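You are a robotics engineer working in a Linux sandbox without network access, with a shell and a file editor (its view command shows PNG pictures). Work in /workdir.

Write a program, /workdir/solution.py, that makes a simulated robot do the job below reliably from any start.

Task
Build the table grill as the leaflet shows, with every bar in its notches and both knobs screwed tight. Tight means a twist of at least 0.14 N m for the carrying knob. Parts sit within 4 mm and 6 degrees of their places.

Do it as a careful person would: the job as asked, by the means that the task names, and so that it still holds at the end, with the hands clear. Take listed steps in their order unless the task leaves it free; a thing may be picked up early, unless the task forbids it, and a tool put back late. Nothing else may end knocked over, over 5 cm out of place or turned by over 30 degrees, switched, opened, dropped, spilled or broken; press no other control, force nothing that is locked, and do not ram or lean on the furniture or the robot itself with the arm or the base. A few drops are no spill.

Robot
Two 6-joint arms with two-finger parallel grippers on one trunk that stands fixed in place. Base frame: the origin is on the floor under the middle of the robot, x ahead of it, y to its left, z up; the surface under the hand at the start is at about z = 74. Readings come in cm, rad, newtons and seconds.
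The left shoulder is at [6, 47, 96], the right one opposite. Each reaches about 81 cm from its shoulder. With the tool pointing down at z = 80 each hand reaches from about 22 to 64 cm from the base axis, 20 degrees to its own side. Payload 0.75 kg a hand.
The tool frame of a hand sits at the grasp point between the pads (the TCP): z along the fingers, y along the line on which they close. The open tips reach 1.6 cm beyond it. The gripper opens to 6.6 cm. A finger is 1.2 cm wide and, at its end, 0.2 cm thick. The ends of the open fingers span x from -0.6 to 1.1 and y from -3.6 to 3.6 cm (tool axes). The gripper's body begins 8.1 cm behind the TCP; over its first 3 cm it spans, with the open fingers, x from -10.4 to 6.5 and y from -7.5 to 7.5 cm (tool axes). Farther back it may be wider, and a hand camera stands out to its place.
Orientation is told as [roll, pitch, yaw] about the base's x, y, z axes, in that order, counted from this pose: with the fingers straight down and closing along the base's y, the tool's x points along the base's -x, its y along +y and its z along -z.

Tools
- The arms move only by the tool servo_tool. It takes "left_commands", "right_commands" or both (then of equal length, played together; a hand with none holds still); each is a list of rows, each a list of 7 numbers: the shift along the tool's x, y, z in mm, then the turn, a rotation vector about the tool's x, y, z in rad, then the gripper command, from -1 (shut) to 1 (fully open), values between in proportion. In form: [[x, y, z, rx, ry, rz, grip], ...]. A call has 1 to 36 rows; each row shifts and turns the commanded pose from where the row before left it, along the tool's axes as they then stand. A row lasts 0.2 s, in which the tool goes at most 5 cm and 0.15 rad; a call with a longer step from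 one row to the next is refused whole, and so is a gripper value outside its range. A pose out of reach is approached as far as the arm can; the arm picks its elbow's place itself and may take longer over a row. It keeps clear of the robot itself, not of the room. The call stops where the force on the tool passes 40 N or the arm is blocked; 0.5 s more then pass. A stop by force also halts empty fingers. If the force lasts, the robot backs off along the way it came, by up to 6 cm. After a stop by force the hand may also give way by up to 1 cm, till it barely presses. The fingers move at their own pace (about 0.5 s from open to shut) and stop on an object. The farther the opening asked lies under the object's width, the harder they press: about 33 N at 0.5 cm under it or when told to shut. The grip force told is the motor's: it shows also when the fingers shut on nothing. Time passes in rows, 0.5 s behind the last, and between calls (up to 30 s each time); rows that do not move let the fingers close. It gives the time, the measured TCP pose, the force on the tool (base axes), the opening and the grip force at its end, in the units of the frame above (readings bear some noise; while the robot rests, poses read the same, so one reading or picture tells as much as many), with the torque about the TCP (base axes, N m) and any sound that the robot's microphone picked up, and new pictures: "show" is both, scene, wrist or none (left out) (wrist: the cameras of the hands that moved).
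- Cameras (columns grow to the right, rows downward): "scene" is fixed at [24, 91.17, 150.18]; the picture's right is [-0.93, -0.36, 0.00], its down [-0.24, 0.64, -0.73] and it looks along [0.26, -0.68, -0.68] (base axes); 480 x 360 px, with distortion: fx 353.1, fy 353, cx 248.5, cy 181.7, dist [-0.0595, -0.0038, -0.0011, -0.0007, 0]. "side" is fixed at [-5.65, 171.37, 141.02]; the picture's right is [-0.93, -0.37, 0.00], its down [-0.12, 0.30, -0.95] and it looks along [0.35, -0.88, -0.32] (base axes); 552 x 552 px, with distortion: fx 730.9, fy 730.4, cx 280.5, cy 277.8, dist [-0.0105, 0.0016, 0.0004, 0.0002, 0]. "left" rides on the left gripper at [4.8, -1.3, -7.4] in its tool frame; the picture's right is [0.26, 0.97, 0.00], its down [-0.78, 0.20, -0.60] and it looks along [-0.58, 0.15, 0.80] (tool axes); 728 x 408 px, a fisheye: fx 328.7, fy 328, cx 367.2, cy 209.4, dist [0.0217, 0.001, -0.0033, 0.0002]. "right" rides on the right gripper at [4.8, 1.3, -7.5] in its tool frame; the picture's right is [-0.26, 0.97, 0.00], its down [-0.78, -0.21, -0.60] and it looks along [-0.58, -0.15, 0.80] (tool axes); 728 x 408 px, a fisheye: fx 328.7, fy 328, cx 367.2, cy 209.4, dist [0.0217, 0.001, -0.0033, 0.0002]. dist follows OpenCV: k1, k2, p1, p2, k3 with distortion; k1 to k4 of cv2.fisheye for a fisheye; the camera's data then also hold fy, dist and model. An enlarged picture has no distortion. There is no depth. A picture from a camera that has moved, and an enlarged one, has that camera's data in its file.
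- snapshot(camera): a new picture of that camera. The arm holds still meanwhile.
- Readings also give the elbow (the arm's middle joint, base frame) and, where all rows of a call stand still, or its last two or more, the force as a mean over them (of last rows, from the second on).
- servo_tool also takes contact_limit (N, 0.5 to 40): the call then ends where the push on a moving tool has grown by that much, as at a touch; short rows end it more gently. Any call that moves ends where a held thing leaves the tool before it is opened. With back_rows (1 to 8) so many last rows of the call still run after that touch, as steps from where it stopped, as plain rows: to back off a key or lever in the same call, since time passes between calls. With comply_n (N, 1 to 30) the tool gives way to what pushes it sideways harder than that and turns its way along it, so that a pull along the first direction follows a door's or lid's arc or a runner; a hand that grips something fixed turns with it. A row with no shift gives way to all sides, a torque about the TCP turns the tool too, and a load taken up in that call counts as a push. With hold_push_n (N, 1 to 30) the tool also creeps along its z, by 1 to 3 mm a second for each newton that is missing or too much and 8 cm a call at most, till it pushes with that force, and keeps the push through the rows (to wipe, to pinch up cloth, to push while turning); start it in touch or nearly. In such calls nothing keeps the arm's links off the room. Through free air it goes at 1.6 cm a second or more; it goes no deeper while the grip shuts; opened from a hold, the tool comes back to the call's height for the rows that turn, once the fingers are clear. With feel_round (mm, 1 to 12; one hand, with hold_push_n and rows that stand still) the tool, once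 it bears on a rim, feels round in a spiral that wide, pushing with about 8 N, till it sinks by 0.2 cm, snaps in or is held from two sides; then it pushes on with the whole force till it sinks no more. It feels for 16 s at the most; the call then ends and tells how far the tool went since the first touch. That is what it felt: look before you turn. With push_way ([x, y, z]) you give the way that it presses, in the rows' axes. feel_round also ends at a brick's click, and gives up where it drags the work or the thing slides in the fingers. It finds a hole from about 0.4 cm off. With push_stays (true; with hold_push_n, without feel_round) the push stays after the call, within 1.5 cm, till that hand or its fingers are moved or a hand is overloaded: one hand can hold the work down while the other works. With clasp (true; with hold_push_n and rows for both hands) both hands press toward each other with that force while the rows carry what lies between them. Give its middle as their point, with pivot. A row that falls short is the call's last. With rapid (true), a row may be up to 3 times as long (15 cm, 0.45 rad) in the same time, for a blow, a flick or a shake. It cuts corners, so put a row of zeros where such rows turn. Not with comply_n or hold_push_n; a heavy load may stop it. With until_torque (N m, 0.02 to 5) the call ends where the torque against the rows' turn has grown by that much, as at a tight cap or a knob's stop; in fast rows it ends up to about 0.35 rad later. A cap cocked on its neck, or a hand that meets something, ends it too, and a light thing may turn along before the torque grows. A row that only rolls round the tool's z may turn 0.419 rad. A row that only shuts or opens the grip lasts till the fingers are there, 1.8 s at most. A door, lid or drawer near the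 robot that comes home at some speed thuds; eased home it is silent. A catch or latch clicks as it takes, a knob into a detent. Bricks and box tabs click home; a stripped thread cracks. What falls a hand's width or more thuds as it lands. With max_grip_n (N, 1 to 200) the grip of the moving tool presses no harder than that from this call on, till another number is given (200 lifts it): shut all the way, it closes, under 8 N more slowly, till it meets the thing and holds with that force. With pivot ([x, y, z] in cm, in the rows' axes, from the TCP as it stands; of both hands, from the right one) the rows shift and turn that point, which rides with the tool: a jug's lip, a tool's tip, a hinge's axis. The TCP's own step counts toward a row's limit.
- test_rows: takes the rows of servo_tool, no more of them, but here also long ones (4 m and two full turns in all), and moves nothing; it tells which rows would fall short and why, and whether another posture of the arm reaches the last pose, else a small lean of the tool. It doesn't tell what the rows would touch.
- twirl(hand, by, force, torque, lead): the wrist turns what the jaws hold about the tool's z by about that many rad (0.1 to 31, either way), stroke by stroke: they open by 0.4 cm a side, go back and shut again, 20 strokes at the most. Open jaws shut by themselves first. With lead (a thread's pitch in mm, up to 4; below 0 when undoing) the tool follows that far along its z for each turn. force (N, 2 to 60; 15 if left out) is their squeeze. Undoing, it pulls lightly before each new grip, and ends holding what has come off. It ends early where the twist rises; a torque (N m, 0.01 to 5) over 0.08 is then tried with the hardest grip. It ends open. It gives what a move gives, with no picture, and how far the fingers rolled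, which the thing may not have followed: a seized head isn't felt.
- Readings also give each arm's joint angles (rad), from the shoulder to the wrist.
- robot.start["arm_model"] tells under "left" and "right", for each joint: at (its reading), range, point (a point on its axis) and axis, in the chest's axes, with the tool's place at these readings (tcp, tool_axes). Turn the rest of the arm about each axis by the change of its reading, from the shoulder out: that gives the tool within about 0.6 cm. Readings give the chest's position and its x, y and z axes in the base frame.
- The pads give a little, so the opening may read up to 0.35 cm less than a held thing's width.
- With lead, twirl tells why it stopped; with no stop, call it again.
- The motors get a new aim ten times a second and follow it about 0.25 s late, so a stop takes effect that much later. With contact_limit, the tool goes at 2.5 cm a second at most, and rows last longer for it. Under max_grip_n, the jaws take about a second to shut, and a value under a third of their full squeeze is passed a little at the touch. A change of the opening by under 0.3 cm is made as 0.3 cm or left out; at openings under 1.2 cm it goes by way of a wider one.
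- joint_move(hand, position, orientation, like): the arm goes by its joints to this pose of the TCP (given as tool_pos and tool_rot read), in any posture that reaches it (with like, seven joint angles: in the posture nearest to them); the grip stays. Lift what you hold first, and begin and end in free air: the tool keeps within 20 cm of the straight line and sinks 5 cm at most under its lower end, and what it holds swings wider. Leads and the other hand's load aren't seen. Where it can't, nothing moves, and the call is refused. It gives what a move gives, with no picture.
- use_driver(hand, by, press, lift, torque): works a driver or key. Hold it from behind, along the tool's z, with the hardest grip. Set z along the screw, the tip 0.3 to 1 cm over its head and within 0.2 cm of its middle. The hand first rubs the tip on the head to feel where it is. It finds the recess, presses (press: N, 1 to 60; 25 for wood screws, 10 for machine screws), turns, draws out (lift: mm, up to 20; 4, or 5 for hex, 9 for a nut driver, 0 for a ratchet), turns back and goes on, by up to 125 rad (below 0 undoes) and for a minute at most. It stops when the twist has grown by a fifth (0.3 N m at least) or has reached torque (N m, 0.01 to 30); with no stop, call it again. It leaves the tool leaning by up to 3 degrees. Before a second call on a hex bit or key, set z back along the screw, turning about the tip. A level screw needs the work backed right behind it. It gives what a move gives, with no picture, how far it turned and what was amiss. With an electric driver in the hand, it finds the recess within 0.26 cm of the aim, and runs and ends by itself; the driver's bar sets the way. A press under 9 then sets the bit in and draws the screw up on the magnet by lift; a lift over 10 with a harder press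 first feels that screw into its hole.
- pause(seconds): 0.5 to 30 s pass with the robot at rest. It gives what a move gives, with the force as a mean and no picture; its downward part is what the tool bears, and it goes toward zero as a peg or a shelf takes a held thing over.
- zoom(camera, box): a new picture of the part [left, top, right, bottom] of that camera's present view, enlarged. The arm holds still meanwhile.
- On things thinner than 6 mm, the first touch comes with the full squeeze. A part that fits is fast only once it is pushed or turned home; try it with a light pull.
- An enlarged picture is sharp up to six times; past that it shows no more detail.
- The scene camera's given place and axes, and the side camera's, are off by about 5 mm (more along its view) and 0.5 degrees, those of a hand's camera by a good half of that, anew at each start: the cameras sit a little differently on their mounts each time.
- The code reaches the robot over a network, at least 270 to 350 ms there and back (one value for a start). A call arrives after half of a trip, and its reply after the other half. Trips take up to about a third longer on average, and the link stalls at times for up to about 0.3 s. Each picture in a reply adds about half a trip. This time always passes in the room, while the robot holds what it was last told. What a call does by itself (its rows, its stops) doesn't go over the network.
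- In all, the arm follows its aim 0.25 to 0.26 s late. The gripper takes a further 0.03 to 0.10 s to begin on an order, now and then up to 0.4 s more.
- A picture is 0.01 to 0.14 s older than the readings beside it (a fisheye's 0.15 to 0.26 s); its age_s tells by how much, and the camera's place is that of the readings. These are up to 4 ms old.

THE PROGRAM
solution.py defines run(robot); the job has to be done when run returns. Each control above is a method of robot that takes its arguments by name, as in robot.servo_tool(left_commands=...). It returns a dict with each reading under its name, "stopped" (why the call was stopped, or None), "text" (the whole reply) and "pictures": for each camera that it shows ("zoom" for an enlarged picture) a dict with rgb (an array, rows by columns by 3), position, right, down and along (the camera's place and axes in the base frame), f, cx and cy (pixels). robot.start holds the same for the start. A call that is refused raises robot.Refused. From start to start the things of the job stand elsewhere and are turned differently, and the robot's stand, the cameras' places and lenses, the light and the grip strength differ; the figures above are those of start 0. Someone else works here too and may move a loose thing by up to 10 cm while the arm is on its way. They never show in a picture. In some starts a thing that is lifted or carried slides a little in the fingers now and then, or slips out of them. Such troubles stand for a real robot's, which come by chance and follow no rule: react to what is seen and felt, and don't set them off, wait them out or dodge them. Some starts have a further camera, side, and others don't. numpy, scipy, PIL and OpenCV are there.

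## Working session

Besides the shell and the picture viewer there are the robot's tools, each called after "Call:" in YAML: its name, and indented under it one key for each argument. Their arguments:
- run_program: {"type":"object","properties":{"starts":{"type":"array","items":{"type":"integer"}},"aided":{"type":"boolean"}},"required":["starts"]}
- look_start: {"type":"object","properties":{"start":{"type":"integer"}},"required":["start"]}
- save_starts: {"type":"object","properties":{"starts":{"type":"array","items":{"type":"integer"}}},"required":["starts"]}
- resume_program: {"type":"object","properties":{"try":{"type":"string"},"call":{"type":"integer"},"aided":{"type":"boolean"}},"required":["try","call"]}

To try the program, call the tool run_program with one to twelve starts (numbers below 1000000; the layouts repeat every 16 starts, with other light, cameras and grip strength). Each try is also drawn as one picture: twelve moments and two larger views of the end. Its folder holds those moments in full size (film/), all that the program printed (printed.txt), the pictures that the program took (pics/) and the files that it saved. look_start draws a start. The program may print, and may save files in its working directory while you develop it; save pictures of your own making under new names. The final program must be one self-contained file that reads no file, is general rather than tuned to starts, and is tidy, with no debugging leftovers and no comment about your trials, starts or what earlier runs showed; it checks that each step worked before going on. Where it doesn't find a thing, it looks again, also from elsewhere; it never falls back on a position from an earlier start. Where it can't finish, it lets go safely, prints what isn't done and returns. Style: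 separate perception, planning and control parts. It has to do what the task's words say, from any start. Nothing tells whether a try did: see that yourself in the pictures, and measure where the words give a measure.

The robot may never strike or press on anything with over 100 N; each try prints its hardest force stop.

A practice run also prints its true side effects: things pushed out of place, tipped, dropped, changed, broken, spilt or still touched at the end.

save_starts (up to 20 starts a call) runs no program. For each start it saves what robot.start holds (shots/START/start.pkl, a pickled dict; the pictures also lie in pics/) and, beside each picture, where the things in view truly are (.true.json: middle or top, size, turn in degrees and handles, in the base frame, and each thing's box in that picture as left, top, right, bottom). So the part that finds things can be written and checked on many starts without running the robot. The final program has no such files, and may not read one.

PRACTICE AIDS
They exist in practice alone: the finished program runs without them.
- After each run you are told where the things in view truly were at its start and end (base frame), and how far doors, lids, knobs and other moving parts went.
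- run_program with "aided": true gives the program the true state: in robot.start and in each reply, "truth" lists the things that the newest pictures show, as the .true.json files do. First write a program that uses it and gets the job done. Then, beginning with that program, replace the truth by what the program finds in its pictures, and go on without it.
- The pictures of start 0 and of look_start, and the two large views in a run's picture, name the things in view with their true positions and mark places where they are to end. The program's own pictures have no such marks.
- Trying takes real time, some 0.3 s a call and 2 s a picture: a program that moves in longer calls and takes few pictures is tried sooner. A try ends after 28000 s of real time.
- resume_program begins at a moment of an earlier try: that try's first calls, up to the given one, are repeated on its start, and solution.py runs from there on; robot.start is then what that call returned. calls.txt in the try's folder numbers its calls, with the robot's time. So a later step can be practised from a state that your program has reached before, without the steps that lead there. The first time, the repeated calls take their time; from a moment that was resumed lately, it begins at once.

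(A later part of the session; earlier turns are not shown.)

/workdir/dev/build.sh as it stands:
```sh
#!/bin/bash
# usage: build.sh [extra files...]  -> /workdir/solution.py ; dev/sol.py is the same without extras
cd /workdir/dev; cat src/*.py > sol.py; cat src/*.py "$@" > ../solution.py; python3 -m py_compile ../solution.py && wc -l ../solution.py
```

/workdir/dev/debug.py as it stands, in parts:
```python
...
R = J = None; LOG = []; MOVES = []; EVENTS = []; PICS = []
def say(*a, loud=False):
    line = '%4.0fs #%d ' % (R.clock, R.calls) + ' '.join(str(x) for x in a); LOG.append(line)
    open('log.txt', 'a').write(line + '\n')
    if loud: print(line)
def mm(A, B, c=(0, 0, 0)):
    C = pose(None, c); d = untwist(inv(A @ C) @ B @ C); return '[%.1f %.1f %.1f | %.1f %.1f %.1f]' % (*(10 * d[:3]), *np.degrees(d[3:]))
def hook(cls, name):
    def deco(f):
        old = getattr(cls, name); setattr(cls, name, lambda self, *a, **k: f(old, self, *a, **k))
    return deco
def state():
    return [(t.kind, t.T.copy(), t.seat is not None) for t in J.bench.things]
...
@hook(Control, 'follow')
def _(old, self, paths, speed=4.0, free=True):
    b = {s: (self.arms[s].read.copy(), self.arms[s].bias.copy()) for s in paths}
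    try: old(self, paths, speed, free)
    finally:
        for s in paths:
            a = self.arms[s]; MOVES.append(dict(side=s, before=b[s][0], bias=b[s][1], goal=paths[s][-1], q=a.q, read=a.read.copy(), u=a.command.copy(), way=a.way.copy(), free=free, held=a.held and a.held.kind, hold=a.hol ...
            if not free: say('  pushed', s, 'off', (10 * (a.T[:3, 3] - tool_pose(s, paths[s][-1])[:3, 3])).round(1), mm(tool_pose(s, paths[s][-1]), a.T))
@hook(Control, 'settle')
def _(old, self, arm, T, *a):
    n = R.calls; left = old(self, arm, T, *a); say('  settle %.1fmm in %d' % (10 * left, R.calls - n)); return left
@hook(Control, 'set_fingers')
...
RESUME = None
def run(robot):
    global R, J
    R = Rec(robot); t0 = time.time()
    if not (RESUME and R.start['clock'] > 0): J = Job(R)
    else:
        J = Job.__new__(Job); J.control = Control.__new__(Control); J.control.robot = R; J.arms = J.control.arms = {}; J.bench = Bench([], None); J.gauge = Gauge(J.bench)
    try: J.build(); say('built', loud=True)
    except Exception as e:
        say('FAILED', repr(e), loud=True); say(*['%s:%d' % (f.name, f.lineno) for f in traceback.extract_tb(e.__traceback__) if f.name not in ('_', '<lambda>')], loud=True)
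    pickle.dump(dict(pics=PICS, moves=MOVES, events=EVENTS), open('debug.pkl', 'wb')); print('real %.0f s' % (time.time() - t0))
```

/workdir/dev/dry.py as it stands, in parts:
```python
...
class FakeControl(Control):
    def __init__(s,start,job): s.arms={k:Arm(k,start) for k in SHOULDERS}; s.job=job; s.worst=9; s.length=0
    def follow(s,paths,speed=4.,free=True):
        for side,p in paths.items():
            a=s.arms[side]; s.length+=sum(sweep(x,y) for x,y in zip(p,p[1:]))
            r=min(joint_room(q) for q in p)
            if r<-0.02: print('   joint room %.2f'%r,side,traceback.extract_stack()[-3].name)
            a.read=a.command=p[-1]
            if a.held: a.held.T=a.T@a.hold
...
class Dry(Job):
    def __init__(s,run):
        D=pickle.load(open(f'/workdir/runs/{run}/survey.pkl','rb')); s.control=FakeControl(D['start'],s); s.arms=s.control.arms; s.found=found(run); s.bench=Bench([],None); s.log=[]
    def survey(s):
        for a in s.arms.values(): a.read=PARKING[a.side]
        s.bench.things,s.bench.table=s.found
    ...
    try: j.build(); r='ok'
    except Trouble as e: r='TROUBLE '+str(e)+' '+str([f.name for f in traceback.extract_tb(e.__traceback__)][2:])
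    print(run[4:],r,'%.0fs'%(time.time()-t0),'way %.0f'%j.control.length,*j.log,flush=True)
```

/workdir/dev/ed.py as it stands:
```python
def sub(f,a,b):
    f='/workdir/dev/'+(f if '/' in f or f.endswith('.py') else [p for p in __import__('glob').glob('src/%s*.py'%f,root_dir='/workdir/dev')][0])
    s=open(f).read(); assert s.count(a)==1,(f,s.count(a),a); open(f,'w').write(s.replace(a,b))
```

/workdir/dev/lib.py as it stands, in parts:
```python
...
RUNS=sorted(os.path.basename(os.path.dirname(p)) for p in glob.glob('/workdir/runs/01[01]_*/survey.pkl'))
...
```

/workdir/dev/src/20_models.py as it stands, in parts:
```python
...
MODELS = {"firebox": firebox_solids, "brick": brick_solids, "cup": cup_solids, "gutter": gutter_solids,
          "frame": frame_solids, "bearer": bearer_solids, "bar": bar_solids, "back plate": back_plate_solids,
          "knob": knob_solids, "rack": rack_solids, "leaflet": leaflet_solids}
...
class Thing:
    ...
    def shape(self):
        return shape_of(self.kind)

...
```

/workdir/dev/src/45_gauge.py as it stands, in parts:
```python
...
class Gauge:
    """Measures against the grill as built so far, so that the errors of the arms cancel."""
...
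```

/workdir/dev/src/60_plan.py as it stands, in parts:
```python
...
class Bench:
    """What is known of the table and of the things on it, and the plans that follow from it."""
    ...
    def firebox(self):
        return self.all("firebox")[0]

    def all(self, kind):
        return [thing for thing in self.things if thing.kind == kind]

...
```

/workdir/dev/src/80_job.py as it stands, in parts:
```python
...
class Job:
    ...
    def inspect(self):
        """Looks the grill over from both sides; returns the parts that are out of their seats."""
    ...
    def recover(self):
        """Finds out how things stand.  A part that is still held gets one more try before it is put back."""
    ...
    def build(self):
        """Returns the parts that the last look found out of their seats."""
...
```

```bash
cd /workdir/dev; cat src/40_detect.py src/50_paths.py
```

```text
# ======================================================================================
# Perception: finding things by their colours on a map of the table
# ======================================================================================

CELL = 0.35
MAP_X, MAP_Y = np.arange(14, 84, CELL), np.arange(-78, 76, CELL)

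# Ranges of log(red / green), log(blue / green) and log(green), counted from the table's own.
COLOURS = {
    "table": ((-0.08, 0.07), (-0.08, 0.07), (-1.2, 9)),
    "dark": ((0.06, 0.27), (0.02, 0.22), (-9, -0.45)),
    "steel": ((0.07, 0.40), (-0.03, 0.22), (-1.0, 9)),
    "white": ((0.07, 0.27), (0.02, 0.22), (-0.3, 9)),
    "wood": ((0.09, 0.65), (-0.48, 0.03), (-1.2, 9)),
    "blue": ((-9, 0.1), (0.22, 9), (-9, 9)),
    "red": ((0.62, 9), (-0.55, 0.15), (-9, 9)),
    "brass": ((0.1, 9), (-9, -0.45), (-9, 9)),
}
COLOUR_OF = {"brick": "wood", "cup": "brass", "gutter": "steel", "frame": "red", "bearer": "steel", "bar": "blue",
             "back plate": "steel", "knob": "wood"}

# What the larger things look like from above: colour, height and rectangles (x0, x1, y0, y1).
PATCHES = {
    "firebox": [(colour, 3.2, [(-12.4, 12.4, -7, 8.4), (-2, 2, -11, -7)]) for colour in ("dark", "other")],
    "leaflet": [("white", 2.0, [(-21, 21, 1, 7)])],
    "rack": [("other", 0.5, [(-4.5, 4.5, -19.4, 2.1)]), ("wood", 2.2, [(-2.8, 2.8, -18.7, 2.1)]),
             ("red", 4.5, [(-6, 6, -4.8, 0.5)])],
}


def patches(kind, rest):
    if kind in PATCHES:
        return PATCHES[kind]
    corners = apply(rest, shape_of(kind).corners)
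    (x0, y0, _), (x1, y1, top) = corners.min(0), corners.max(0)
    trim = 0.3 if kind in ("cup", "knob") else 0.1
    return [(COLOUR_OF[kind], 0.85 * top, [(x0 + trim, x1 - trim, y0 + trim, y1 - trim)])]


def stencil(rectangles, yaw):
    """Weights that add up to one over the turned rectangles and to minus one in a band round them."""
    half = int((np.hypot(*np.abs(rectangles).reshape(-1, 2, 2).max((0, 2))) + 2) / CELL)
    x, y = np.mgrid[-half:half + 1, -half:half + 1] * CELL
    u, v = math.cos(yaw) * x + math.sin(yaw) * y, math.cos(yaw) * y - math.sin(yaw) * x
    outside = np.min([np.maximum(np.maximum(x0 - u, u - x1), np.maximum(y0 - v, v - y1))
                      for x0, x1, y0, y1 in rectangles], 0)
    inner, band = np.clip(0.5 - outside / CELL, 0, 1), np.clip(1.5 - np.abs(outside - 0.95) / CELL, 0, 1)
    return (inner / inner.sum() - 0.7 * band / band.sum()).astype("f4")


class Chart:
    """Some views laid over the table, with all that is already known painted out of them."""
    GRAIN = 4

    def __init__(self, views, table=None):
        self.views, self.known, self.ends, self.open, self.hues = views, [], [], [], []
        for view in views:
            pixels = np.stack(np.meshgrid(*[np.arange(self.GRAIN / 2, n, self.GRAIN) - 0.5 for n in view.size]), -1)
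            rays = view.rays(pixels.reshape(-1, 2))
            ends = view.eye + rays * ((view.eye[2] - TABLE) / np.maximum(-rays[:, 2], 0.2))[:, None]
            shown = view.shows(ends) & ~STAND.hides(view.eye, ends) & (rays[:, 2] < -0.2)
            self.ends.append(ends)
            glare = cv2.resize((view.rgb[..., 1] > 243).astype("f4"), pixels.shape[1::-1], interpolation=cv2.INTER_AREA)
            self.open.append(cv2.erode(shown.reshape(glare.shape).astype("f4"), np.ones((5, 5))) * (1 - 0.7 * glare))
            logs = np.log(cv2.GaussianBlur(view.rgb.astype("f4"), (0, 0), 0.8) + 8)
            hues = logs - logs[..., 1:2] * np.float32([1, 0, 1])
            self.hues.append(hues[..., [0, 2, 1]])
        for side in SHOULDERS:
            self.count_from_table([i for i, view in enumerate(views) if view.side == side])
        self.table = self.outline() if table is None else table

    def count_from_table(self, indices):
        """Takes the table's green, as this camera sees it, for the zero of the hues."""
        if indices:
            half = self.GRAIN // 2
            hues = np.concatenate([self.hues[i][half::self.GRAIN, half::self.GRAIN][self.open[i] > 0.5] for i in indices])
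            green = hues[(hues[:, 0] + 0.6 * hues[:, 1] < -0.1) & (hues[:, 0] < 0) & (hues[:, 2] > 4.3)]
            for i in indices:
                self.hues[i] = self.hues[i] - (np.median(green, 0) if len(green) else np.float32([-0.15, -0.12, 5.3]))

    def paint_out(self, thing):
        self.known.append(thing)
        back = inv(thing.T)
        for view, ends, mask in zip(self.views, self.ends, self.open):
            mask[thing.shape.hides(apply(back, view.eye), apply(back, ends), 0.25).reshape(mask.shape)] = 0

    def evidence(self, colour, height):
        """For each cell at this height, from 1 where it has the colour to -1 where it has not."""
        if colour == "other":
            return -self.evidence("table", height)
        cells = np.stack(np.meshgrid(MAP_X, MAP_Y, [TABLE + height], indexing="ij"), -1)[:, :, 0].astype("f4")
        low, high = np.float32(COLOURS[colour]).T
        total, weights = 0.0, 0.03
        for view, hues, mask in zip(self.views, self.hues, self.open):
            at = view.pixels(cells).astype("f4")
            seen = cv2.remap(hues, at, None, cv2.INTER_LINEAR)
            match = np.clip(0.5 + np.minimum(seen - low, high - seen) / np.float32([0.05, 0.05, 0.3]), 0, 1).prod(2)
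            steep = (view.eye[2] - TABLE - height) / np.linalg.norm(cells - view.eye, axis=2)
            weight = cv2.remap(mask, (at + 0.5) / self.GRAIN - 0.5, None, cv2.INTER_NEAREST) * steep ** 4
            total, weights = total + weight * (2 * match - 1), weights + weight
        return (total / weights).astype("f4")

    def candidates(self, kind, rest, count):
        """The poses, with their scores, at which the map looks most like this kind of thing."""
        layers = [(np.where(self.table > 1.2, self.evidence(colour, height), np.float32(-1)), rectangles)
                  for colour, height, rectangles in patches(kind, rest)]
        radius = shape_of(kind).radius
        yaws = np.arange(0, np.pi if rest is UPRIGHT and kind not in PATCHES else 2 * np.pi, min(0.4, 0.6 / radius))
        best, turn = np.full(layers[0][0].shape, -9, "f4"), np.zeros(layers[0][0].shape)
        for yaw in yaws:
            score = sum(cv2.filter2D(layer, -1, stencil(rectangles, yaw), borderType=cv2.BORDER_CONSTANT)
                        for layer, rectangles in layers) / (1.7 * len(layers))
            best, turn = np.maximum(best, score), np.where(score > best, yaw, turn)
        i, j = np.nonzero(best == ndimage.maximum_filter(best, 7))
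        return [(best[i[n], j[n]], upright(MAP_X[i[n]], MAP_Y[j[n]], turn[i[n], j[n]]) @ rest)
                for n in np.argsort(-best[i, j])[:count]]

    def measure(self, shape, T, slack):
        """Fits a shape to the two views that show most of it; returns the better fit."""
        points = apply(T, shape.points[::1 + len(shape.points) // 60])
        worth = [view.shows(points, self.known).mean() ** 2 / np.linalg.norm(view.eye - points.mean(0)) for view in self.views]
        fits = [fit(shape, T, resting_freedom(shape, T, slack), [self.views[i]], self.known) for i in np.argsort(worth)[-2:]]
        return max(fits, key=lambda seen: seen.share * min(1.0, seen.count / 40))

    def find(self, kind, count, rests=(UPRIGHT,), load=(), slack=0.5, hints=()):
        """Up to count things of a kind that rest on the table in one of these ways, at the hints or elsewhere.

        The load is what each bears, as things in its own frame.
        """
        shape = shape_of(kind)
        if load:
            shape = Shape(shape.solids + [solid.moved(part.T) for part in load for solid in part.shape.solids], 0.6)
        guesses = [(0.6, T, rests[0]) for T in hints] + [
            (score, T @ upright(0, 0, flip, 0), rest) for rest in rests for score, T in self.candidates(kind, rest, count + 4)
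            for flip in (0, np.pi)[:1 + (kind == "firebox")] if score > (0.2 if kind in PATCHES else 0.35)]
        rated, found = [], []
        for score, T, rest in guesses:
            seen = self.measure(shape, T, slack)
            if seen.share > 0.4:
                rating = score + seen.share * (1 + 2 * (kind in PATCHES)) - 0.1 * (rest is not UPRIGHT)
                rated.append((rating, laid_down(seen.T, rest)))
        for rating, T in sorted(rated, key=lambda pair: -pair[0]):
            thing = Thing(kind, T)
            if len(found) < count and rating > 0.85 and not any(overlap(thing, other) for other in self.known):
                self.enter(thing, load)
                found.append(thing)
        return found

    def enter(self, thing, load):
        for new in [thing] + [Thing(part.kind, thing.T @ part.T, thing, part.seat) for part in load]:
            self.paint_out(new)

    def find_carrier(self, kind, before):
        """The firebox, the rack or the leaflet, with all that it bore among the things known before."""
        old = next((thing for thing in before if thing.kind == kind), None)
        if old is None:
            self.find(kind, 1, load=[Thing(*slot) for slot in RACK_SLOTS if kind == "rack"], slack=1.0)
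            return
        load = [Thing(part.kind, inv(old.T) @ part.T, None, part.seat) for part in before if part.carrier is old]
        if not self.find(kind, 1, load=load, slack=1.0, hints=[old.T]):
            self.enter(Thing(kind, old.T), load)

    def find_lodged(self, kind):
        """A part that has dropped into a vacant slot of the rack or onto a vacant seat."""
        places = {"rack": [T for slot_kind, T in RACK_SLOTS if slot_kind == kind], "firebox": dict(STEPS)[kind]}
        shape, best, lodged = shape_of(kind), 0.5, None
        for carrier in self.known:
            for place in places.get(carrier.kind, ()):
                if not any(overlap(Thing(kind, carrier.T @ place), other) for other in self.known if other.kind == kind):
                    seen = self.measure(shape, carrier.T @ place, 0.5)
                    if seen.share > best and seen.count > 30:
                        best, lodged = seen.share, Thing(kind, seen.T, carrier)
        if lodged:
            self.paint_out(lodged)

    def missing(self, kind):
        return len(dict(STEPS)[kind]) - sum(thing.kind == kind for thing in self.known)

    def take_stock(self, before, fallen):
        """Finds all things anew; parts of the fallen kinds, and missing ones, need not stand upright."""
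        for kind in ("firebox", "leaflet", "rack"):
            self.find_carrier(kind, before)
        kinds = sorted(dict(STEPS), key=lambda kind: kind == "gutter")
        for kind in kinds:
            if self.missing(kind) and kind not in PLATES:
                self.find(kind, self.missing(kind), [UPRIGHT] + FALLEN[kind] * (kind in fallen))
        for kind in kinds:
            if self.missing(kind):
                self.find(kind, self.missing(kind), FALLEN[kind])
            if self.missing(kind):
                self.find_lodged(kind)
        return self.known

    def outline(self):
        """For each cell, how far it lies inside the table's outline."""
        labels = ndimage.label(ndimage.binary_opening(self.evidence("table", 0.0) > 0.1, iterations=2))[0]
        sizes = np.bincount(labels.ravel())
        cells = np.argwhere((labels > 0) & (sizes[labels] >= 0.1 * sizes[1:].max()))
        outline = cv2.fillConvexPoly(np.zeros(labels.shape, "u1"), cv2.convexHull(cells[:, ::-1].astype("i4")), 1)
        return ndimage.distance_transform_edt(np.pad(outline, 1))[1:-1, 1:-1] * CELL


def overlap(thing, other):
    """Whether a good part of a thing lies within another's bounds."""
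    X = apply(inv(other.T) @ thing.T, thing.shape.points)
    return other.kind != "firebox" and ((X > other.shape.low - 0.1) & (X < other.shape.high + 0.1)).all(1).mean() > 0.15


def resting_freedom(shape, T, slack):
    """A resting thing may be off in the table's plane; the camera's error adds a little in the rest."""
    return freedom([slack, slack, 0.15], [0.005, 0.005, slack / max(shape.radius, 5.0)], pose(T[:3, :3].T, shape.centre))


def laid_down(T, rest, z=TABLE):
    """The nearest pose in which a thing rests in the given way."""
    flat = T @ inv(rest)
    return upright(flat[0, 3], flat[1, 3], yaw_of(flat), z) @ rest


# ======================================================================================
# Planning: clearance, ways through free air, and viewpoints
# ======================================================================================

@dataclass
class Rig:
    """An arm as an obstacle: its opening, and points of what it holds in the tool's frame."""
    side: str
    gap: float = WIDE_OPEN
    load: np.ndarray = field(default_factory=lambda: np.zeros((0, 3)))

    def balls(self, q):
        held = apply(tool_pose(self.side, q), self.load)
        return np.r_[arm_balls(self.side, q, self.gap), np.c_[held, np.zeros(len(held))]]


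def ball_gaps(balls, others):
    """How far each of the balls lies from the nearest of the others."""
    return (cdist(balls[:, :3], others[:, :3]) - others[:, 3]).min(1) - balls[:, 3]


class Obstacles:
    """The table, the robot's stand, some things, and balls that stand for the other arm."""

    def __init__(self, things, balls=()):
        self.bodies = [(thing.shape, inv(thing.T), thing.middle) for thing in things] + [(STAND, UPRIGHT, STAND.centre)]
        self.balls = np.reshape(balls, (-1, 4))

    def clearance(self, balls, enough=3.0):
        """The least distance of a set of balls from anything, as far as it is under enough; or of each of many sets."""
        X, radii = balls[..., :3].reshape(-1, 3), balls[..., 3].ravel()
        gaps = np.minimum(enough, X[:, 2] - radii - TABLE)
        low, high = X.min(0) - radii.max() - enough, X.max(0) + radii.max() + enough
        for body, back, centre in self.bodies:
            if (centre + body.radius > low).all() and (centre - body.radius < high).all():
                local = X @ back[:3, :3].T + back[:3, 3]
                near = np.flatnonzero(np.maximum(body.low - local, local - body.high).max(1) - radii < gaps)
                if len(near):
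                    gaps[near] = np.minimum(gaps[near], body.distance(local[near]) - radii[near])
        if len(self.balls):
            gaps = np.minimum(gaps, ball_gaps(balls.reshape(-1, 4), self.balls) - 1.0)
        return gaps.reshape(balls.shape[:-1]).min(-1)


def straight(side, A, B, step=1.0):
    """The postures along the straight way of the tool from A to B."""
    turn = rotvec(A[:3, :3].T @ B[:3, :3])
    n = 1 + int(max(np.linalg.norm(B[:3, 3] - A[:3, 3]), 20 * np.linalg.norm(turn)) / step)
    return [joints_for(side, pose(A[:3, :3] @ rot(t * turn), A[:3, 3] + t * (B[:3, 3] - A[:3, 3])))
            for t in np.linspace(0, 1, n + 1)]


def sweep(a, b):
    """About how far the hand goes between two postures."""
    return float(np.linalg.norm((b - a) * [55, 55, 45, 20, 22, 12]))


def route(rig, start, goal, obstacles, margin=2.0):
    """A list of postures from start to goal that keeps clear of the obstacles, or None."""
    @lru_cache(None)
    def room(*q):
        return obstacles.clearance(rig.balls(np.array(q)), margin + 0.2)

    def free(a, b, widening=0.15):
        """A way may begin and end nearer to things than the margin, if it soon gets clear of them."""
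        length = sweep(a, b)
        return all(room(*(a + t * (b - a))) >= min(margin, room(*a) - 0.15 + widening * t * length,
                                                   room(*b) - 0.15 + widening * (1 - t) * length)
                   for t in sorted(np.linspace(0, 1, 3 + int(length / 2))[1:-1], key=lambda t: abs(t - 0.5)))

    def raised(q):
        """The posture itself, and the ones above it that a free way leads to."""
        T, ways = tool_pose(rig.side, q), [[q]]
        inward = unit((SHOULDERS[rig.side] - T[:3, 3]) * [1, 1, 0])
        for height in (4, 9, 15, 22):
            for back in (0, 3, 7):
                above = joints_for(rig.side, shifted(T, height * UP + back * inward))
                if joint_room(above) > 0 and room(*above) > min(margin, room(*q)) - 0.15 and free(ways[-1][-1], above, 0):
                    ways.append(ways[-1] + [above])
                    break
        return ways

    if free(start, goal):
        return [start, goal]
    pairs = sorted(itertools.product(raised(start), raised(goal)), key=lambda pair: len(pair[0]) + len(pair[1]))
    for up, down in pairs[1:]:
        if free(up[-1], down[-1]):
            return up + down[::-1]
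    rng = np.random.default_rng(0)
    for attempt in range(150):
        up, down = pairs[rng.integers(len(pairs))]
        via = (up[-1] + down[-1]) / 2 + rng.normal(size=6) * [0.3, 0.3, 0.3, 0.3, 0.3, 0.6] * (0.5 + attempt / 75) - [0, 0.3, 0, 0, 0, 0]
        if joint_room(via) > 0 and room(*via) > margin and free(up[-1], via) and free(via, down[-1]):
            return up + [via] + down[::-1]
    return None


def filled(way):
    """A way of postures with more of them in between."""
    return [a + t * (b - a) for a, b in zip(way, way[1:]) for t in np.linspace(0, 1, 12)]


def aimed(side, mount, eye, target, rolls=24):
    """The postures in which the camera is at the eye and sees the target between the open fingers."""
    ray = mount[:3, :3] @ unit([0.03 if side == "right" else -0.03, 0.1, 1.0])
    sight = unit(np.subtract(target, eye))
    R = rot(unit(np.cross(ray, sight)) * math.acos(np.clip(ray @ sight, -1, 1)))
    turns = [rot(sight * roll) @ R for roll in np.arange(rolls) * 2 * np.pi / rolls]
    postures = [joints_for(side, pose(R, eye - R @ mount[:3, 3])) for R in turns]
    return [q for q in postures if joint_room(q) > 0.08]


def bearing(azimuth, elevation):
    return np.array([math.cos(azimuth) * math.cos(elevation), math.sin(azimuth) * math.cos(elevation), math.sin(elevation)])
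```

```bash
cd /workdir/dev; cat src/60_plan.py src/62_drag.py; cat lib.py g1.py
```

```text
# ======================================================================================
# Planning: grips.  Costs are arrays over [arm, grip, symmetry of the thing].
# ======================================================================================

SIDES = list(SHOULDERS)
NEVER, RELAY = 1e3, 4.0
PLAY_TO_TAKE, PLAY_TO_LEAVE = 1.2, 1.0

# For each kind: its width between the pads, and the spots (along, height) for the fingertips.
PINCHES = {
    "brick": (5.2, [(0, 1.3), (1.5, 1.3), (3.0, 1.3)]),
    "cup": (3.2, [(0, 1.7)]),
    "gutter": (2.2, [(0, 0.7), (2.0, 0.7), (4.0, 0.7), (8.0, 0.7)]),
    "frame": (0.4, [(0, 6.0), (1.8, 6.0), (3.6, 5.7), (5.8, 5.7)]),
    "bearer": (0.4, [(0, 1.6), (3.6, 0.8), (7.2, 0.8)]),
    "bar": (1.8, [(0, 0.9), (2.0, 0.9), (3.5, 0.9), (6.3, 0.9)]),
    "back plate": (0.26, [(0, 9.2), (3.0, 9.2), (6.0, 9.2)]),
    "knob": (3.0, [(0, 2.6)]),
}
# The firebox is held by its walls: their widths, their middles, and the spots along them.
HANDLES = [(1.5, upright(s * 11.85, 0, np.pi / 2, 0), [(0, 3.3), (2.2, 3.3), (4.2, 3.3)]) for s in (-1, 1)] + [
    (1.92, upright(0, 7.66, 0, 0), [(0, 3.3), (4.0, 3.3), (8.0, 3.3)]), (0.3, upright(0, -6.85, 0, 0), [(3.6, 3.3), (9.0, 3.3)])]


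class Grips:
    """The ways to hold a kind of thing, as poses of the tool in the thing's frame."""

    def __init__(self, kind):
        handles = HANDLES if kind == "firebox" else [(PINCHES[kind][0], UPRIGHT, PINCHES[kind][1])]
        order = 1 if kind == "firebox" else 16 if kind in ROUND else 2
        tilts = np.radians(np.arange(-60 if kind == "firebox" else 0, 61, 10))
        point = np.zeros(3) if kind == "knob" else FINGERTIP
        rows = []
        for (width, frame, spots), tilt, flip in itertools.product(handles, tilts, (0, np.pi)):
            R = about(1, tilt) @ FINGERS_DOWN @ about(2, flip)
            for along, height in {(s * along, height) for along, height in spots for s in (-1, 1)}:
                rows.append((frame @ pose(R, (along, 0, height) - R @ point), width, tilt, along))
        poses, self.width, tilt, along = map(np.array, zip(*rows))
        self.kind, self.vertical = kind, tilt == 0
        self.turns = np.array([pose(about(2, k * 2 * np.pi / order)) for k in range(order)])
        self.poses = self.turns @ poses[:, None]
        self.cost = 0.5 * (tilt / 0.6) ** 2 + (kind != "firebox") * (along / 5.0) ** 2
        itself = Obstacles([Thing(kind, upright(60, 0, z=2 * TABLE))])
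        self.cost[itself.clearance(self.balls(upright(60, 0, z=2 * TABLE), 0.1, 0.0))[:, 0] < 0] = NEVER

    def balls(self, T, play, doubt=0.02):
        """The open hand in every grip on a thing at T, swollen by the doubt far from the fingertips."""
        balls = np.array([hand_balls(round(width + play, 1)) for width in self.width])[:, None]
        tools = T @ self.poses
        X = balls[..., :3] @ tools[..., :3, :3].swapaxes(-1, -2) + tools[..., None, :3, 3]
        radii = balls[..., 3:] + doubt * (FINGERTIP[2] - balls[..., 2:3])
        return np.concatenate([X, np.broadcast_to(radii, X.shape[:-1] + (1,))], -1)

    def crowding(self, T, obstacles, play):
        room = obstacles.clearance(self.balls(T, play), 1.2)
        return np.where(room > 0.1, 0.15 / np.maximum(room, 0.1), NEVER)

    def strain(self, T, least=0.04):
        """How near to their limits the arms come, in the grips and above them; T may be a stack of poses."""
        tools = T[..., None, None, :, :] @ self.poses
        room = np.stack([np.minimum(*(joint_room(joints_for(side, shifted(tools, lift * UP))) for lift in (0, 4.5)))
                         for side in SIDES], -3)
        return np.where(room > least, 0.15 / np.maximum(room, least), NEVER)

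    def to_take(self, T, obstacles):
        return self.cost[:, None] + self.strain(T) + self.crowding(T, obstacles, PLAY_TO_TAKE)

    def to_leave(self, T, obstacles, seated):
        return self.strain(T) + self.crowding(T, obstacles, PLAY_TO_LEAVE) + self.awkward(seated)

    def awkward(self, seated):
        """A knob is screwed on with the tool along its axis."""
        return NEVER * (seated and self.kind == "knob") * ~self.vertical[:, None]


grips_of = lru_cache(None)(Grips)


# ======================================================================================
# Planning: which part goes where
# ======================================================================================

@dataclass
class Transfer:
    """One arm takes a part in a grip and leaves it, turned by a symmetry, at a goal, which may be a seat."""
    part: Thing
    side: str
    row: int
    grip: np.ndarray
    origin: np.ndarray
    goal: np.ndarray
    turn: np.ndarray
    seat: np.ndarray = None
    setbacks: int = 0


def transfer(part, take, leave, goal, seat=None):
    """The best transfer for the given costs of taking and of leaving."""
    grips = grips_of(part.kind)
    arm, row = np.unravel_index((take.min(-1) + leave.min(-1)).argmin(), take.shape[:2])
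    first, last = take[arm, row].argmin(), leave[arm, row].argmin()
    turn = grips.turns[last] @ inv(grips.turns[first])
    return Transfer(part, SIDES[arm], row, grips.poses[row, first], part.T, goal, turn, seat)


def pair_costs(kind, takes, leaves):
    """For [part, seat]: the cost of one transfer, and the cost when a part may also be handed on."""
    takes, leaves = np.min(takes, -1), np.min(leaves, -1)
    direct = (takes[:, None] + leaves[None]).min((-1, -2))
    relayed = RELAY + takes.min((-1, -2))[:, None] + leaves.min((-1, -2))[None]
    return direct, direct if kind in PLATES else np.minimum(direct, relayed)


def cells(X):
    return np.rint((np.asarray(X)[..., :2] - (MAP_X[0], MAP_Y[0])) / CELL).astype("i4")


def distance_map(things):
    """For each cell of the table, how far it lies from the nearest of these things."""
    free = np.ones((len(MAP_X), len(MAP_Y)), "u1")
    for thing in things:
        cv2.fillConvexPoly(free, cv2.convexHull(cells(apply(thing.T, thing.shape.corners))[:, ::-1].copy()), 0)
    return ndimage.distance_transform_edt(free) * CELL


def room_on(distances, kind, T, below=99.0):
    """The least value of a map under a thing, or under its lowest part; T may be a stack of poses."""
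    points = shape_of(kind).points
    points = points[points[:, 2] < below]
    points = points[::1 + len(points) // 150]
    i, j = np.moveaxis(cells(points @ T[..., :3, :3].swapaxes(-1, -2) + T[..., None, :3, 3]), -1, 0)
    return distances[np.clip(i, 0, len(MAP_X) - 1), np.clip(j, 0, len(MAP_Y) - 1)].min(-1)


class Bench:
    """What is known of the table and of the things on it, and the plans that follow from it."""

    def __init__(self, things, table):
        self.things, self.table = things, table

    @property
    def firebox(self):
        return self.all("firebox")[0]

    def all(self, kind):
        return [thing for thing in self.things if thing.kind == kind]

    def but(self, *left_out):
        return [thing for thing in self.things if thing not in left_out]

    def occupant(self, seat):
        return next((thing for thing in self.things if thing.seat is seat), None)

    def loose(self, kind):
        return [thing for thing in self.all(kind) if thing.seat is None]

    def vacant(self, kind):
        """The numbers of the seats that still wait for this kind of part."""
        return [n for n, seat in enumerate(dict(STEPS)[kind]) if not self.occupant(seat)]

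    def move(self, thing, T):
        """Puts a thing, with all that it carries, at a new pose."""
        change = T @ inv(thing.T)
        for other in self.things:
            if other is thing or other.carrier is thing:
                other.T = change @ other.T

    def taking(self, part):
        return grips_of(part.kind).to_take(part.T, Obstacles(self.but(part)))

    def next_transfer(self, kind, seats):
        """The transfer that best brings a step forward; a seated part may be moved on to a farther seat."""
        grips, parts = grips_of(kind), self.all(kind)
        if not self.loose(kind):
            raise Trouble(f"a {kind} is missing")
        takes = [self.taking(part) for part in parts]
        goals = [self.firebox.T @ seat for seat in seats]
        leaves = [grips.to_leave(goal, Obstacles(self.but(self.occupant(seat))), True) for goal, seat in zip(goals, seats)]
        direct, costs = pair_costs(kind, takes, leaves)
        stays = np.array([[part.seat is seat for seat in seats] for part in parts])
        pairs = [(i, j) for i, j in zip(*linear_sum_assignment(np.where(stays, -1.0, costs))) if not self.occupant(seats[j])]
        for i, j in sorted(pairs, key=lambda pair: (direct[pair] >= NEVER, -leaves[pair[1]].min())):
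            if direct[i, j] < NEVER:
                return transfer(parts[i], takes[i], leaves[j], goals[j], seats[j])
            plan = self.to_spot(parts[i], leaves[j]) if costs[i, j] < NEVER else None
            if plan:
                return plan
        raise Trouble(f"no arm can bring a {kind} to its place")

    def to_spot(self, part, onward=None, ghosts=()):
        """A transfer to a free spot of the table, from which the part can go on at the given costs."""
        grips, things = grips_of(part.kind), self.but(part) + list(ghosts)
        yaws = [0.0] if part.kind in ROUND else np.arange(6) * np.pi / 6
        spots = np.array([upright(*spot) for spot in itertools.product(range(22, 62, 2), range(-50, 51, 2), yaws)])
        room = room_on(np.minimum(self.table, distance_map(things)), part.kind, spots)
        spots, room = spots[room > 2.0], room[room > 2.0]
        take, obstacles = self.taking(part), Obstacles(things)
        onward = grips.cost[:, None] + (np.zeros(take.shape) if onward is None else onward)

        def both_ways(leave, again):
            return (take.min(-1) + leave.min(-1)).min((-1, -2)) + (again.min(-1) + onward.min(-1)).min((-1, -2))

        strain = grips.strain(spots, 0.1)
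        rough = both_ways(strain, strain) + 2 / np.minimum(room, 5) + 0.01 * np.linalg.norm(spots[:, :3, 3] - part.middle, axis=1)
        best, plan = NEVER, None
        for n in np.argsort(rough)[:60]:
            if rough[n] < best:
                leave = strain[n] + grips.crowding(spots[n], obstacles, PLAY_TO_TAKE)
                cost = rough[n] + both_ways(leave, leave) - both_ways(strain[n], strain[n])
                if cost < best:
                    best, plan = cost, transfer(part, take, leave, spots[n])
        return plan


# ======================================================================================
# Planning: where the firebox is to stand so that the arms reach all its seats, and how
# both hands drag it there
# ======================================================================================

@dataclass
class Drag:
    """The poses that the firebox passes, and each hand's row among its grips."""
    path: np.ndarray
    rows: dict


@lru_cache(None)
def seat_crowding():
    """For each kind and seat, what the grill built so far adds to the cost of each grip."""
    F = upright(100, 0)
    built, costs = [Thing("firebox", F)], {}
    for kind, seats in STEPS:
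        grips, new = grips_of(kind), [Thing(kind, F @ seat) for seat in seats]
        built += new
        costs[kind] = [grips.crowding(part.T, Obstacles([thing for thing in built if thing is not part]), PLAY_TO_LEAVE)
                       + grips.awkward(True) for part in new]
    return costs


def seat_costs(kind, poses):
    """The costs of leaving a part, by [pose of the firebox, seat], with some reach to spare."""
    return np.stack([grips_of(kind).strain(poses @ seat, 0.12) + crowding
                     for seat, crowding in zip(dict(STEPS)[kind], seat_crowding()[kind])], 1)


def building_costs(bench, poses):
    """For each pose of the firebox, what all the transfers would cost."""
    total, kinds = np.zeros(len(poses)), ["firebox"] + [kind for kind, _ in STEPS]
    for kind in sorted(kinds[1:], key=lambda kind: kind not in PLATES):
        later = Obstacles([thing for thing in bench.things if thing.kind not in kinds[:kinds.index(kind) + 1]])
        takes = [grips_of(kind).to_take(part.T, later) for part in bench.loose(kind)]
        takes = [take if take.min() < NEVER else 0 * take for take in takes]
        alive = np.flatnonzero(total < NEVER)
        for n, leaves in zip(alive, seat_costs(kind, poses[alive])[:, bench.vacant(kind)] if takes else ()):
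            costs = pair_costs(kind, takes, leaves)[1]
            total[n] += costs[linear_sum_assignment(costs)].sum()
    return total


def drag_paths(A, B):
    """Some ways over the table from one pose to another: straight, or bowed, and turning early or late."""
    a, b, turn = A[:2, 3], B[:2, 3], wrap(yaw_of(B) - yaw_of(A))
    steps = np.linspace(0, 1, 3 + int(max(np.linalg.norm(b - a), 14 * abs(turn)) / 1.5))
    for bow, power in itertools.product(((0, 0), (0, 3), (-3, 0), (0, -3), (0, 6)), (1.0, 2.5, 0.5)):
        yield np.array([upright(*(a + t * (b - a) + 4 * t * (1 - t) * np.array(bow)), yaw_of(A) + turn * t ** power) for t in steps])


def handles_for(path, obstacles):
    """The rows of two grips, far enough apart, in which the hands can take the firebox along a path."""
    grips = grips_of("firebox")
    costs = (grips.cost[:, None] + grips.strain(path, 0.1).max(0))[..., 0]
    if costs.min(1).max() < NEVER:
        costs += np.max([grips.crowding(T, obstacles, PLAY_TO_TAKE)[:, 0] for T in path[[0, len(path) // 2, -1]]], 0)
        tips = grips.poses[:, 0, :3, 3]
        apart = np.linalg.norm(tips[:, None] - tips, axis=2)
        costs = costs[0, :, None] + costs[1] + 0.1 * np.maximum(24 - apart, 0) + 0.3 * np.linalg.norm(
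            tips[:, None, :2] + tips[:, :2], axis=2) / 2 + NEVER * (apart < 15)
        for rows in itertools.islice(zip(*np.unravel_index(np.argsort(costs, axis=None), costs.shape)), 40):
            left, right = ([arm_balls(side, joints_for(side, T @ grips.poses[row, 0]), 3.0) for T in path[::3]]
                           for side, row in zip(SIDES, rows))
            if costs[rows] < NEVER and all(ball_gaps(a, b).min() > 3.0 for a, b in zip(left, right)):
                return dict(zip(SIDES, rows))
    return None


def too_near(distances, path):
    room = room_on(distances, "firebox", path)
    return room.min() < min(1.5, room[0] - 0.1)


def plan_drag(bench):
    """The drag that makes the building easiest, or None where the firebox had best stay."""
    start = laid_down(bench.firebox.T, UPRIGHT)
    loose = [thing for thing in bench.things if thing.kind in PINCHES and thing.carrier is None]
    fixed = [thing for thing in bench.but(bench.firebox, *loose) if thing.carrier is not bench.firebox]
    free = np.minimum(MAP_X[:, None] - STAND.high[0], distance_map(fixed))
    distances = [distance_map([thing]) for thing in loose]
    poses = np.array([upright(x, y, yaw_of(start) + turn) for x, y, turn in itertools.product(
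        range(28, 52, 2), range(-14, 13, 2), np.radians(np.arange(-104, 105, 8)))])
    poses = poses[(room_on(free, "firebox", poses) > 2.0) & (room_on(bench.table, "firebox", poses, 1.0) > 2.5)]
    efforts = [3.0 + 0.05 * np.linalg.norm(T[:3, 3] - start[:3, 3]) + abs(wrap(yaw_of(T) - yaw_of(start))) for T in poses]
    costs = building_costs(bench, poses) + efforts + 2.0 * (room_on(bench.table, "firebox", poses) < 0.5)
    least = costs + sum(RELAY * (room_on(distance, "firebox", poses) < 1.5) for distance in distances)
    best, plan = building_costs(bench, start[None])[0], None
    for n in np.argsort(least)[:200]:
        for path in drag_paths(start, poses[n]) if least[n] < min(best, NEVER) else ():
            in_the_way = [thing for thing, distance in zip(loose, distances) if too_near(distance, path)]
            cost = costs[n] + RELAY * len(in_the_way)
            if cost < best and not too_near(free, path) and room_on(bench.table, "firebox", path, 1.0).min() > 2.5:
                rows = handles_for(path, Obstacles(bench.but(bench.firebox, *in_the_way)))
                if rows:
                    best, plan = cost, Drag(path, rows)
    return plan


def next_errand(bench, path):
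    """A transfer that is due before the drag: of a part that lies in the way, or out of its seat's reach."""
    grill = [Thing("firebox", path[-1])] + [Thing(kind, path[-1] @ seat) for kind, seats in STEPS for seat in seats]
    ghosts = grill + [Thing("firebox", T) for T in path[:-1:2]]
    for kind in ("knob", "cup", "gutter", "brick", "bar"):
        parts, leaves = bench.loose(kind), seat_costs(kind, path[-1:])[0, bench.vacant(kind)]
        if not parts:
            continue
        blocking = [part.carrier is None and too_near(distance_map([part]), path) for part in parts]
        takes = [bench.taking(part) if blocks or kind not in ROUND else grips_of(kind).to_take(
            part.T, Obstacles(bench.but(part, bench.firebox) + (grill if kind == "knob" else grill[:1])))
            for part, blocks in zip(parts, blocking)]
        direct, costs = pair_costs(kind, takes, leaves)
        for i, j in zip(*linear_sum_assignment(np.where(np.c_[blocking], costs.clip(RELAY), costs))):
            if blocking[i] or (kind in ROUND and direct[i, j] >= NEVER):
                plan = bench.to_spot(parts[i], leaves[j], ghosts) or (blocking[i] and bench.to_spot(parts[i], None, ghosts))
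                if plan:
                    return plan
    return None
import pickle,numpy as np,cv2,time,glob,os,sys
from sol import *
np.set_printoptions(precision=2,suppress=True,linewidth=200)
def load(run,name='survey.pkl'):
    D=pickle.load(open(f'/workdir/runs/{run}/{name}','rb')); st=D['start']
    cal={s:Arm(s,st).calibration for s in SHOULDERS}; V={}
    for p in D['pics']:
        c=dict(p['pic']); c['rgb']=cv2.imdecode(c['rgb'],1)
        V[p['tag']]=cal[p['side']].place(View(c,p['side'],p['read'],p['gap'],p['balls']))
    return D,cal,V
NAMES={'grill firebox':'firebox','fire brick':'brick','end frame':'frame','notched bearer':'bearer','grill bar':'bar','grease cup':'cup','grease gutter':'gutter'}
def truth_things(truth):
    out=[]
    for t in truth:
        k=NAMES[t['name']]; yaw=np.radians(t['yaw'])
        if k!='firebox' and t['size'][1]>t['size'][0]+.5: yaw+=np.pi/2
        T=upright(*t['centre'][:2],yaw,t['centre'][2]-t['size'][2]/2 if k in('frame','bearer') else TABLE)
        if k=='firebox': T=T@pose(None,(0,1.26,0))
        out.append(Thing(k,T))
    return out
def layout(s): return truth_things(pickle.load(open('/workdir/dev/layouts.pkl','rb'))[s%16])
def draw(view,things,k=1,gamma=.75,crop=None,tag='',occl=True):
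    im=(255*(view.rgb[:,:,::-1]/255.)**gamma).astype('u1'); im=cv2.resize(im,None,fx=k,fy=k,interpolation=cv2.INTER_CUBIC); P=[]
    for i,t in enumerate(things):
        idx=t.shape.visible(apply(inv(t.T),view.eye)); X=apply(t.T,t.shape.points[idx])
        X=X[view.shows(X,[o for o in things if o is not t] if occl else [])]
        px=(view.pixels(X)+.5)*k-.5; P.append(px)
        for p in px: cv2.circle(im,(int(p[0]*16),int(p[1]*16)),10,[(0,0,255),(0,255,255),(255,0,255),(255,255,0)][i%4],-1,cv2.LINE_AA,4)
    if crop is not None and len(P[crop]):
        lo=np.maximum(P[crop].min(0)-30,0).astype(int); hi=(P[crop].max(0)+30).astype(int); im=im[lo[1]:hi[1],lo[0]:hi[0]].copy()
    cv2.putText(im,tag,(4,16),0,.55,(0,255,255),1); return im
def sheet(ims,cols=2,w=None,out='/workdir/v.png'):
    if w: ims=[cv2.resize(i,None,fx=w/max(i.shape[:2]),fy=w/max(i.shape[:2]),interpolation=cv2.INTER_AREA) for i in ims]
    H=max(i.shape[0] for i in ims); W=max(i.shape[1] for i in ims)
    ims=[np.pad(i,((0,H-i.shape[0]),(0,W-i.shape[1]),(0,0))) for i in ims]
    while len(ims)%cols: ims.append(np.zeros_like(ims[0]))
    cv2.imwrite(out,np.vstack([np.hstack(ims[i:i+cols]) for i in range(0,len(ims),cols)]))
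def off(A,B): d=untwist(inv(A)@B); return np.r_[10*d[:3],np.degrees(d[3:])]
def calibrated(run):
    s=int(run.split('start')[1]); D,cal,V=load(run); L=layout(s); fb=[t for t in L if t.kind=='firebox'][0]
    for side in cal: cal[side].measure_mount([v for k,v in V.items() if v.side==side and k[0]=='S'][:4])
    S=[]
    for k,v in V.items():
        cal[v.side].place(v)
        if k[0]=='C' or k in('Sl5','Sr5'):
            S.append((v,fit(shape_of('firebox'),fb.T,np.c_[freedom(.8,.03),freedom(.2,.02,inv(fb.T)@v.T)],[v],tries=3)))
    fb.T=calibrate(cal,S)
    for v in V.values(): cal[v.side].place(v)
    return D,cal,V,L
def ground(v,px,z=TABLE):
    r=v.rays(np.atleast_2d(px).astype(float)); return v.eye+r*((z-v.eye[2])/r[:,2])[:,None]
RUNS=sorted(os.path.basename(os.path.dirname(p)) for p in glob.glob('/workdir/runs/01[01]_*/survey.pkl'))
def cached(run):
    f=f'/workdir/runs/{run}/cal.pkl'
    if not os.path.exists(f):
        D,cal,V,L=calibrated(run); pickle.dump(({s:(c.measured_mount,c.errors) for s,c in cal.items()},[t.T for t in L if t.kind=='firebox'][0]),open(f,'wb'))
    D,cal,V=load(run); c,T=pickle.load(open(f,'rb')); L=layout(int(run.split('start')[1]))
    for s in cal: cal[s].measured_mount,cal[s].errors=c[s]
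    for v in V.values(): cal[v.side].place(v)
    return D,cal,V,L,T
COL={'firebox':(60,60,60),'brick':(90,170,220),'frame':(0,0,220),'bearer':(120,120,120),'bar':(200,50,0),'cup':(0,200,200),'gutter':(150,150,0),'knob':(20,70,140),'rack':(150,200,230),'leaflet':(255,255,255),'back plate':(160,100,160)}
def plan_view(things,table=None,k=3.6,tag='',ghosts=()):
    im=np.full((int(72*k),int(140*k),3),235,'u1'); P=lambda x,y:(int((68-y)*k*16),int((86-x)*k*16))
    if table is not None:
        for c in cv2.findContours((table>0).astype('u1'),cv2.RETR_EXTERNAL,cv2.CHAIN_APPROX_SIMPLE)[0]:
            cv2.fillPoly(im,[np.array([P(MAP_X[p[0][1]],MAP_Y[p[0][0]]) for p in c])],(200,225,200),cv2.LINE_AA,4)
    for sy in (47,-47): cv2.circle(im,P(6,sy),int(59*k*16),(170,170,170),1,cv2.LINE_AA,4)
    for x in (20,30,40,50,60,70): cv2.putText(im,str(x),(0,P(x,0)[1]//16),0,.3,(0,0,0))
    for t in sorted(things,key=lambda t:t.kind not in('rack','firebox')):
        for s in t.shape.solids: cv2.fillConvexPoly(im,cv2.convexHull(np.array([P(*p[:2]) for p in apply(t.T,np.r_[s.a,s.b])])),COL[t.kind],cv2.LINE_AA,4)
    for t in ghosts:
        cv2.polylines(im,[cv2.convexHull(np.array([P(*p[:2]) for p in apply(t.T,t.shape.corners)]))],True,(0,0,255),1,cv2.LINE_AA,4)
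    cv2.putText(im,tag,(30,14),0,.5,(0,0,255)); cv2.rectangle(im,(0,0),(im.shape[1]-1,im.shape[0]-1),(0,0,0)); return im
def found(run): return pickle.load(open(f'/workdir/runs/{run}/found.pkl','rb'))
def dbg(run):
    D=pickle.load(open(f'/workdir/runs/{run}/debug.pkl','rb')); return D
def dview(D,n):
    p=D['pics'][n]; c=dict(p['pic']); c['rgb']=cv2.imdecode(c['rgb'],1)
    v=View(c,p['side'],p['read'],p['gap'],p['balls']); v.T,v.mount=p['T'].copy(),p['mount']; v.n=n; return v
def gauge_event(D,n):
    """views (near, far) placed as they were fitted, things after, index of the part"""
    e=[e for e in D['events'] if e['what']=='gauge' and n in (e['near'],e['far'])][0]
    near,far=dview(D,e['near']),dview(D,e['far']); far.T=e['fits'][2][3]
    return near,far,[Thing(k,T) for k,T,s in e['after']],e['index'],e
def survey_of(run):
    """the survey's views, calibrated again"""
    D=dbg(run); n=[i for i,p in enumerate(D['pics']) if not p['things']]; V=[dview(D,i) for i in n]
    st=sorted(glob.glob(f'/workdir/runs/{run}/state*.pkl'),key=lambda f:int(f.split('state')[1][:-4]))
    try:
        S=pickle.load(open(st[0],'rb')); cal={s:a.calibration for s,a in S['arms'].items()}; T=S['things'][0].T
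    except Exception:
        cal={s:Calibration(s,np.eye(4)) for s in SHOULDERS}
        for s in cal: cal[s].measured_mount=[v for v in V if v.side==s][-1].mount
        fb=[t for t in layout(int(run.split('start')[1])) if t.kind=='firebox'][0]
        T=calibrate(cal,[(v,sight_firebox(v,[fb.T],.8)) for s in cal for v in [v for v in V if v.side==s][-5:]])
    return [cal[v.side].place(v) for v in V],T
from lib import *
run=sys.argv[1]; D=dbg(run); ims=[]
for n in map(int,sys.argv[2:]):
    near,far,things,i,e=gauge_event(D,n)
    for v in (near,far):
        k=2 if v.lens is not None else 1.5
        ims.append(draw(v,things,k,crop=i,tag=str(v.n)))
sheet(ims,2,700)
```

```bash
cd /workdir/dev; python3 - <<'E'
from ed import sub
sub('debug.py','''def _(old, self, paths, speed=4.0, free=True):
    b = {s: (self.arms[s].read.copy(), self.arms[s].bias.copy()) for s in paths}
    try: old(self, paths, speed, free)''','''def _(old, self, paths, speed=4.0, gain=0.5):
    b = {s: (self.arms[s].read.copy(), self.arms[s].bias.copy()) for s in paths}; free = gain > 0 or speed > 1
    try: old(self, paths, speed, gain)''')
sub('debug.py','''@hook(Control, 'settle')
def _(old, self, arm, T, *a):
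    n = R.calls; left = old(self, arm, T, *a); say('  settle %.1fmm in %d' % (10 * left, R.calls - n)); return left''','''@hook(Control, 'rehearse')
def _(old, self, arm, T, *a):
    n = R.calls; old(self, arm, T, *a); say('  rehearse', (10 * (arm.T - T)[:3, 3]).round(1), 'in', (R.calls - n) // 2)
@hook(Control, 'twirl')
def _(old, self, arm, **k):
    T = arm.T; r = old(self, arm, **k); say('  twirl', k, mm(T, arm.T), r['text']); return r
@hook(Job, 'recover')
def _(old, self):
    say('== recover'); old(self); say('  recovered', *['%s:%d' % (k, len(self.bench.all(k))) for k in MODELS])
@hook(Gauge, 'displaced')
def _(old, self, views):
    FITS.clear(); parts = [t for t in self.bench.things if t.seat is not None]; before = state(); out = old(self, views)
    say('  inspect anchors', *['%.2f' % f[2].share for f in FITS[:len(views)]])
    for t, f in zip(parts, FITS[len(views):]): say('  inspect', t.kind, '%.2f/%d' % (f[2].share, f[2].count), mm(self.bench.firebox.T @ t.seat, f[2].T, t.shape.centre))
    EVENTS.append(dict(what='inspect', views=[(v.n, v.T.copy()) for v in views], fits=list(FITS), before=before)); return out
_print = print
def print(*a):
    if str(a[0]).startswith('Trouble'): say('!!', *a, [f.name for f in traceback.extract_tb(sys.exc_info()[2]) if f.name not in ('_', '<lambda>')][1:]); a = ('%.0fs #%d' % (R.clock, R.calls), J.plan.part.kind if J.plan else '') + a
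    _print(*a)''')
sub('debug.py',"J.gauge = Gauge(J.bench)\n    try: J.build(); say('built', loud=True)","J.gauge = Gauge(J.bench); J.plan, J.fallen = None, set(); J.survey(); J.site = J.bench.firebox.T\n    try: work(J); say('end', loud=True)")
sub('80','''def run(robot):
    job = Job(robot)
    displaced''','''def run(robot):
    work(Job(robot))


def work(job):
    displaced''')
sub('dry.py',"def follow(s,paths,speed=4.,free=True):","def follow(s,paths,speed=4.,gain=.5):")
sub('dry.py',"s.bench=Bench([],None); s.log=[]","s.bench=Bench([],None); s.log=[]; s.plan=s.site=None; s.fallen=set()\n    def inspect(s): return []\n    def recover(s): raise KeyError('recover')")
sub('dry.py',"except Trouble as e:","except (Trouble,KeyError) as e:")
E
./build.sh debug.py; export OMP_NUM_THREADS=1; R=$(python3 -c "from lib import *; print(*RUNS)"); echo $R; set -- $R; (python3 dry.py ${@:1:8} > /tmp/a.txt 2>&1 &  python3 dry.py ${@:9} > /tmp/b.txt 2>&1; wait); cat /tmp/a.txt /tmp/b.txt
```

```text
2280 ../solution.py
010_start3 010_start4 011_start16 011_start17 011_start18 011_start19 011_start21 011_start23 011_start24 011_start25 011_start26 011_start27 011_start30 011_start31
Traceback (most recent call last):
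  File "/workdir/dev/dry.py", line 35, in <module>
    try: j.build(); r='ok'
         ~~~~~~~^^
  File "/workdir/dev/sol.py", line 2143, in build
    self.bring_firebox()
    ~~~~~~~~~~~~~~~~~~^^
  File "/workdir/dev/sol.py", line 2071, in bring_firebox
    errand = next_errand(self.bench, drag.path)
  File "/workdir/dev/sol.py", line 1576, in next_errand
    plan = bench.to_spot(parts[i], leaves[j], ghosts) or (blocking[i] and bench.to_spot(parts[i], None, ghosts))
           ~~~~~~~~~~~~~^^^^^^^^^^^^^^^^^^^^^^^^^^^^^
  File "/workdir/dev/sol.py", line 1440, in to_spot
    room = room_on(np.minimum(self.table, distance_map(things)), part.kind, spots)
                   ~~~~~~~~~~^^^^^^^^^^^^^^^^^^^^^^^^^^^^^^^^^^
ValueError: operands could not be broadcast together with shapes (212,440) (200,440) 
Traceback (most recent call last):
  File "/workdir/dev/dry.py", line 35, in <module>
    try: j.build(); r='ok'
         ~~~~~~~^^
  File "/workdir/dev/sol.py", line 2143, in build
    self.bring_firebox()
    ~~~~~~~~~~~~~~~~~~^^
  File "/workdir/dev/sol.py", line 2071, in bring_firebox
    errand = next_errand(self.bench, drag.path)
  File "/workdir/dev/sol.py", line 1576, in next_errand
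    plan = bench.to_spot(parts[i], leaves[j], ghosts) or (blocking[i] and bench.to_spot(parts[i], None, ghosts))
           ~~~~~~~~~~~~~^^^^^^^^^^^^^^^^^^^^^^^^^^^^^
  File "/workdir/dev/sol.py", line 1440, in to_spot
    room = room_on(np.minimum(self.table, distance_map(things)), part.kind, spots)
                   ~~~~~~~~~~^^^^^^^^^^^^^^^^^^^^^^^^^^^^^^^^^^
ValueError: operands could not be broadcast together with shapes (212,440) (200,440) 
```

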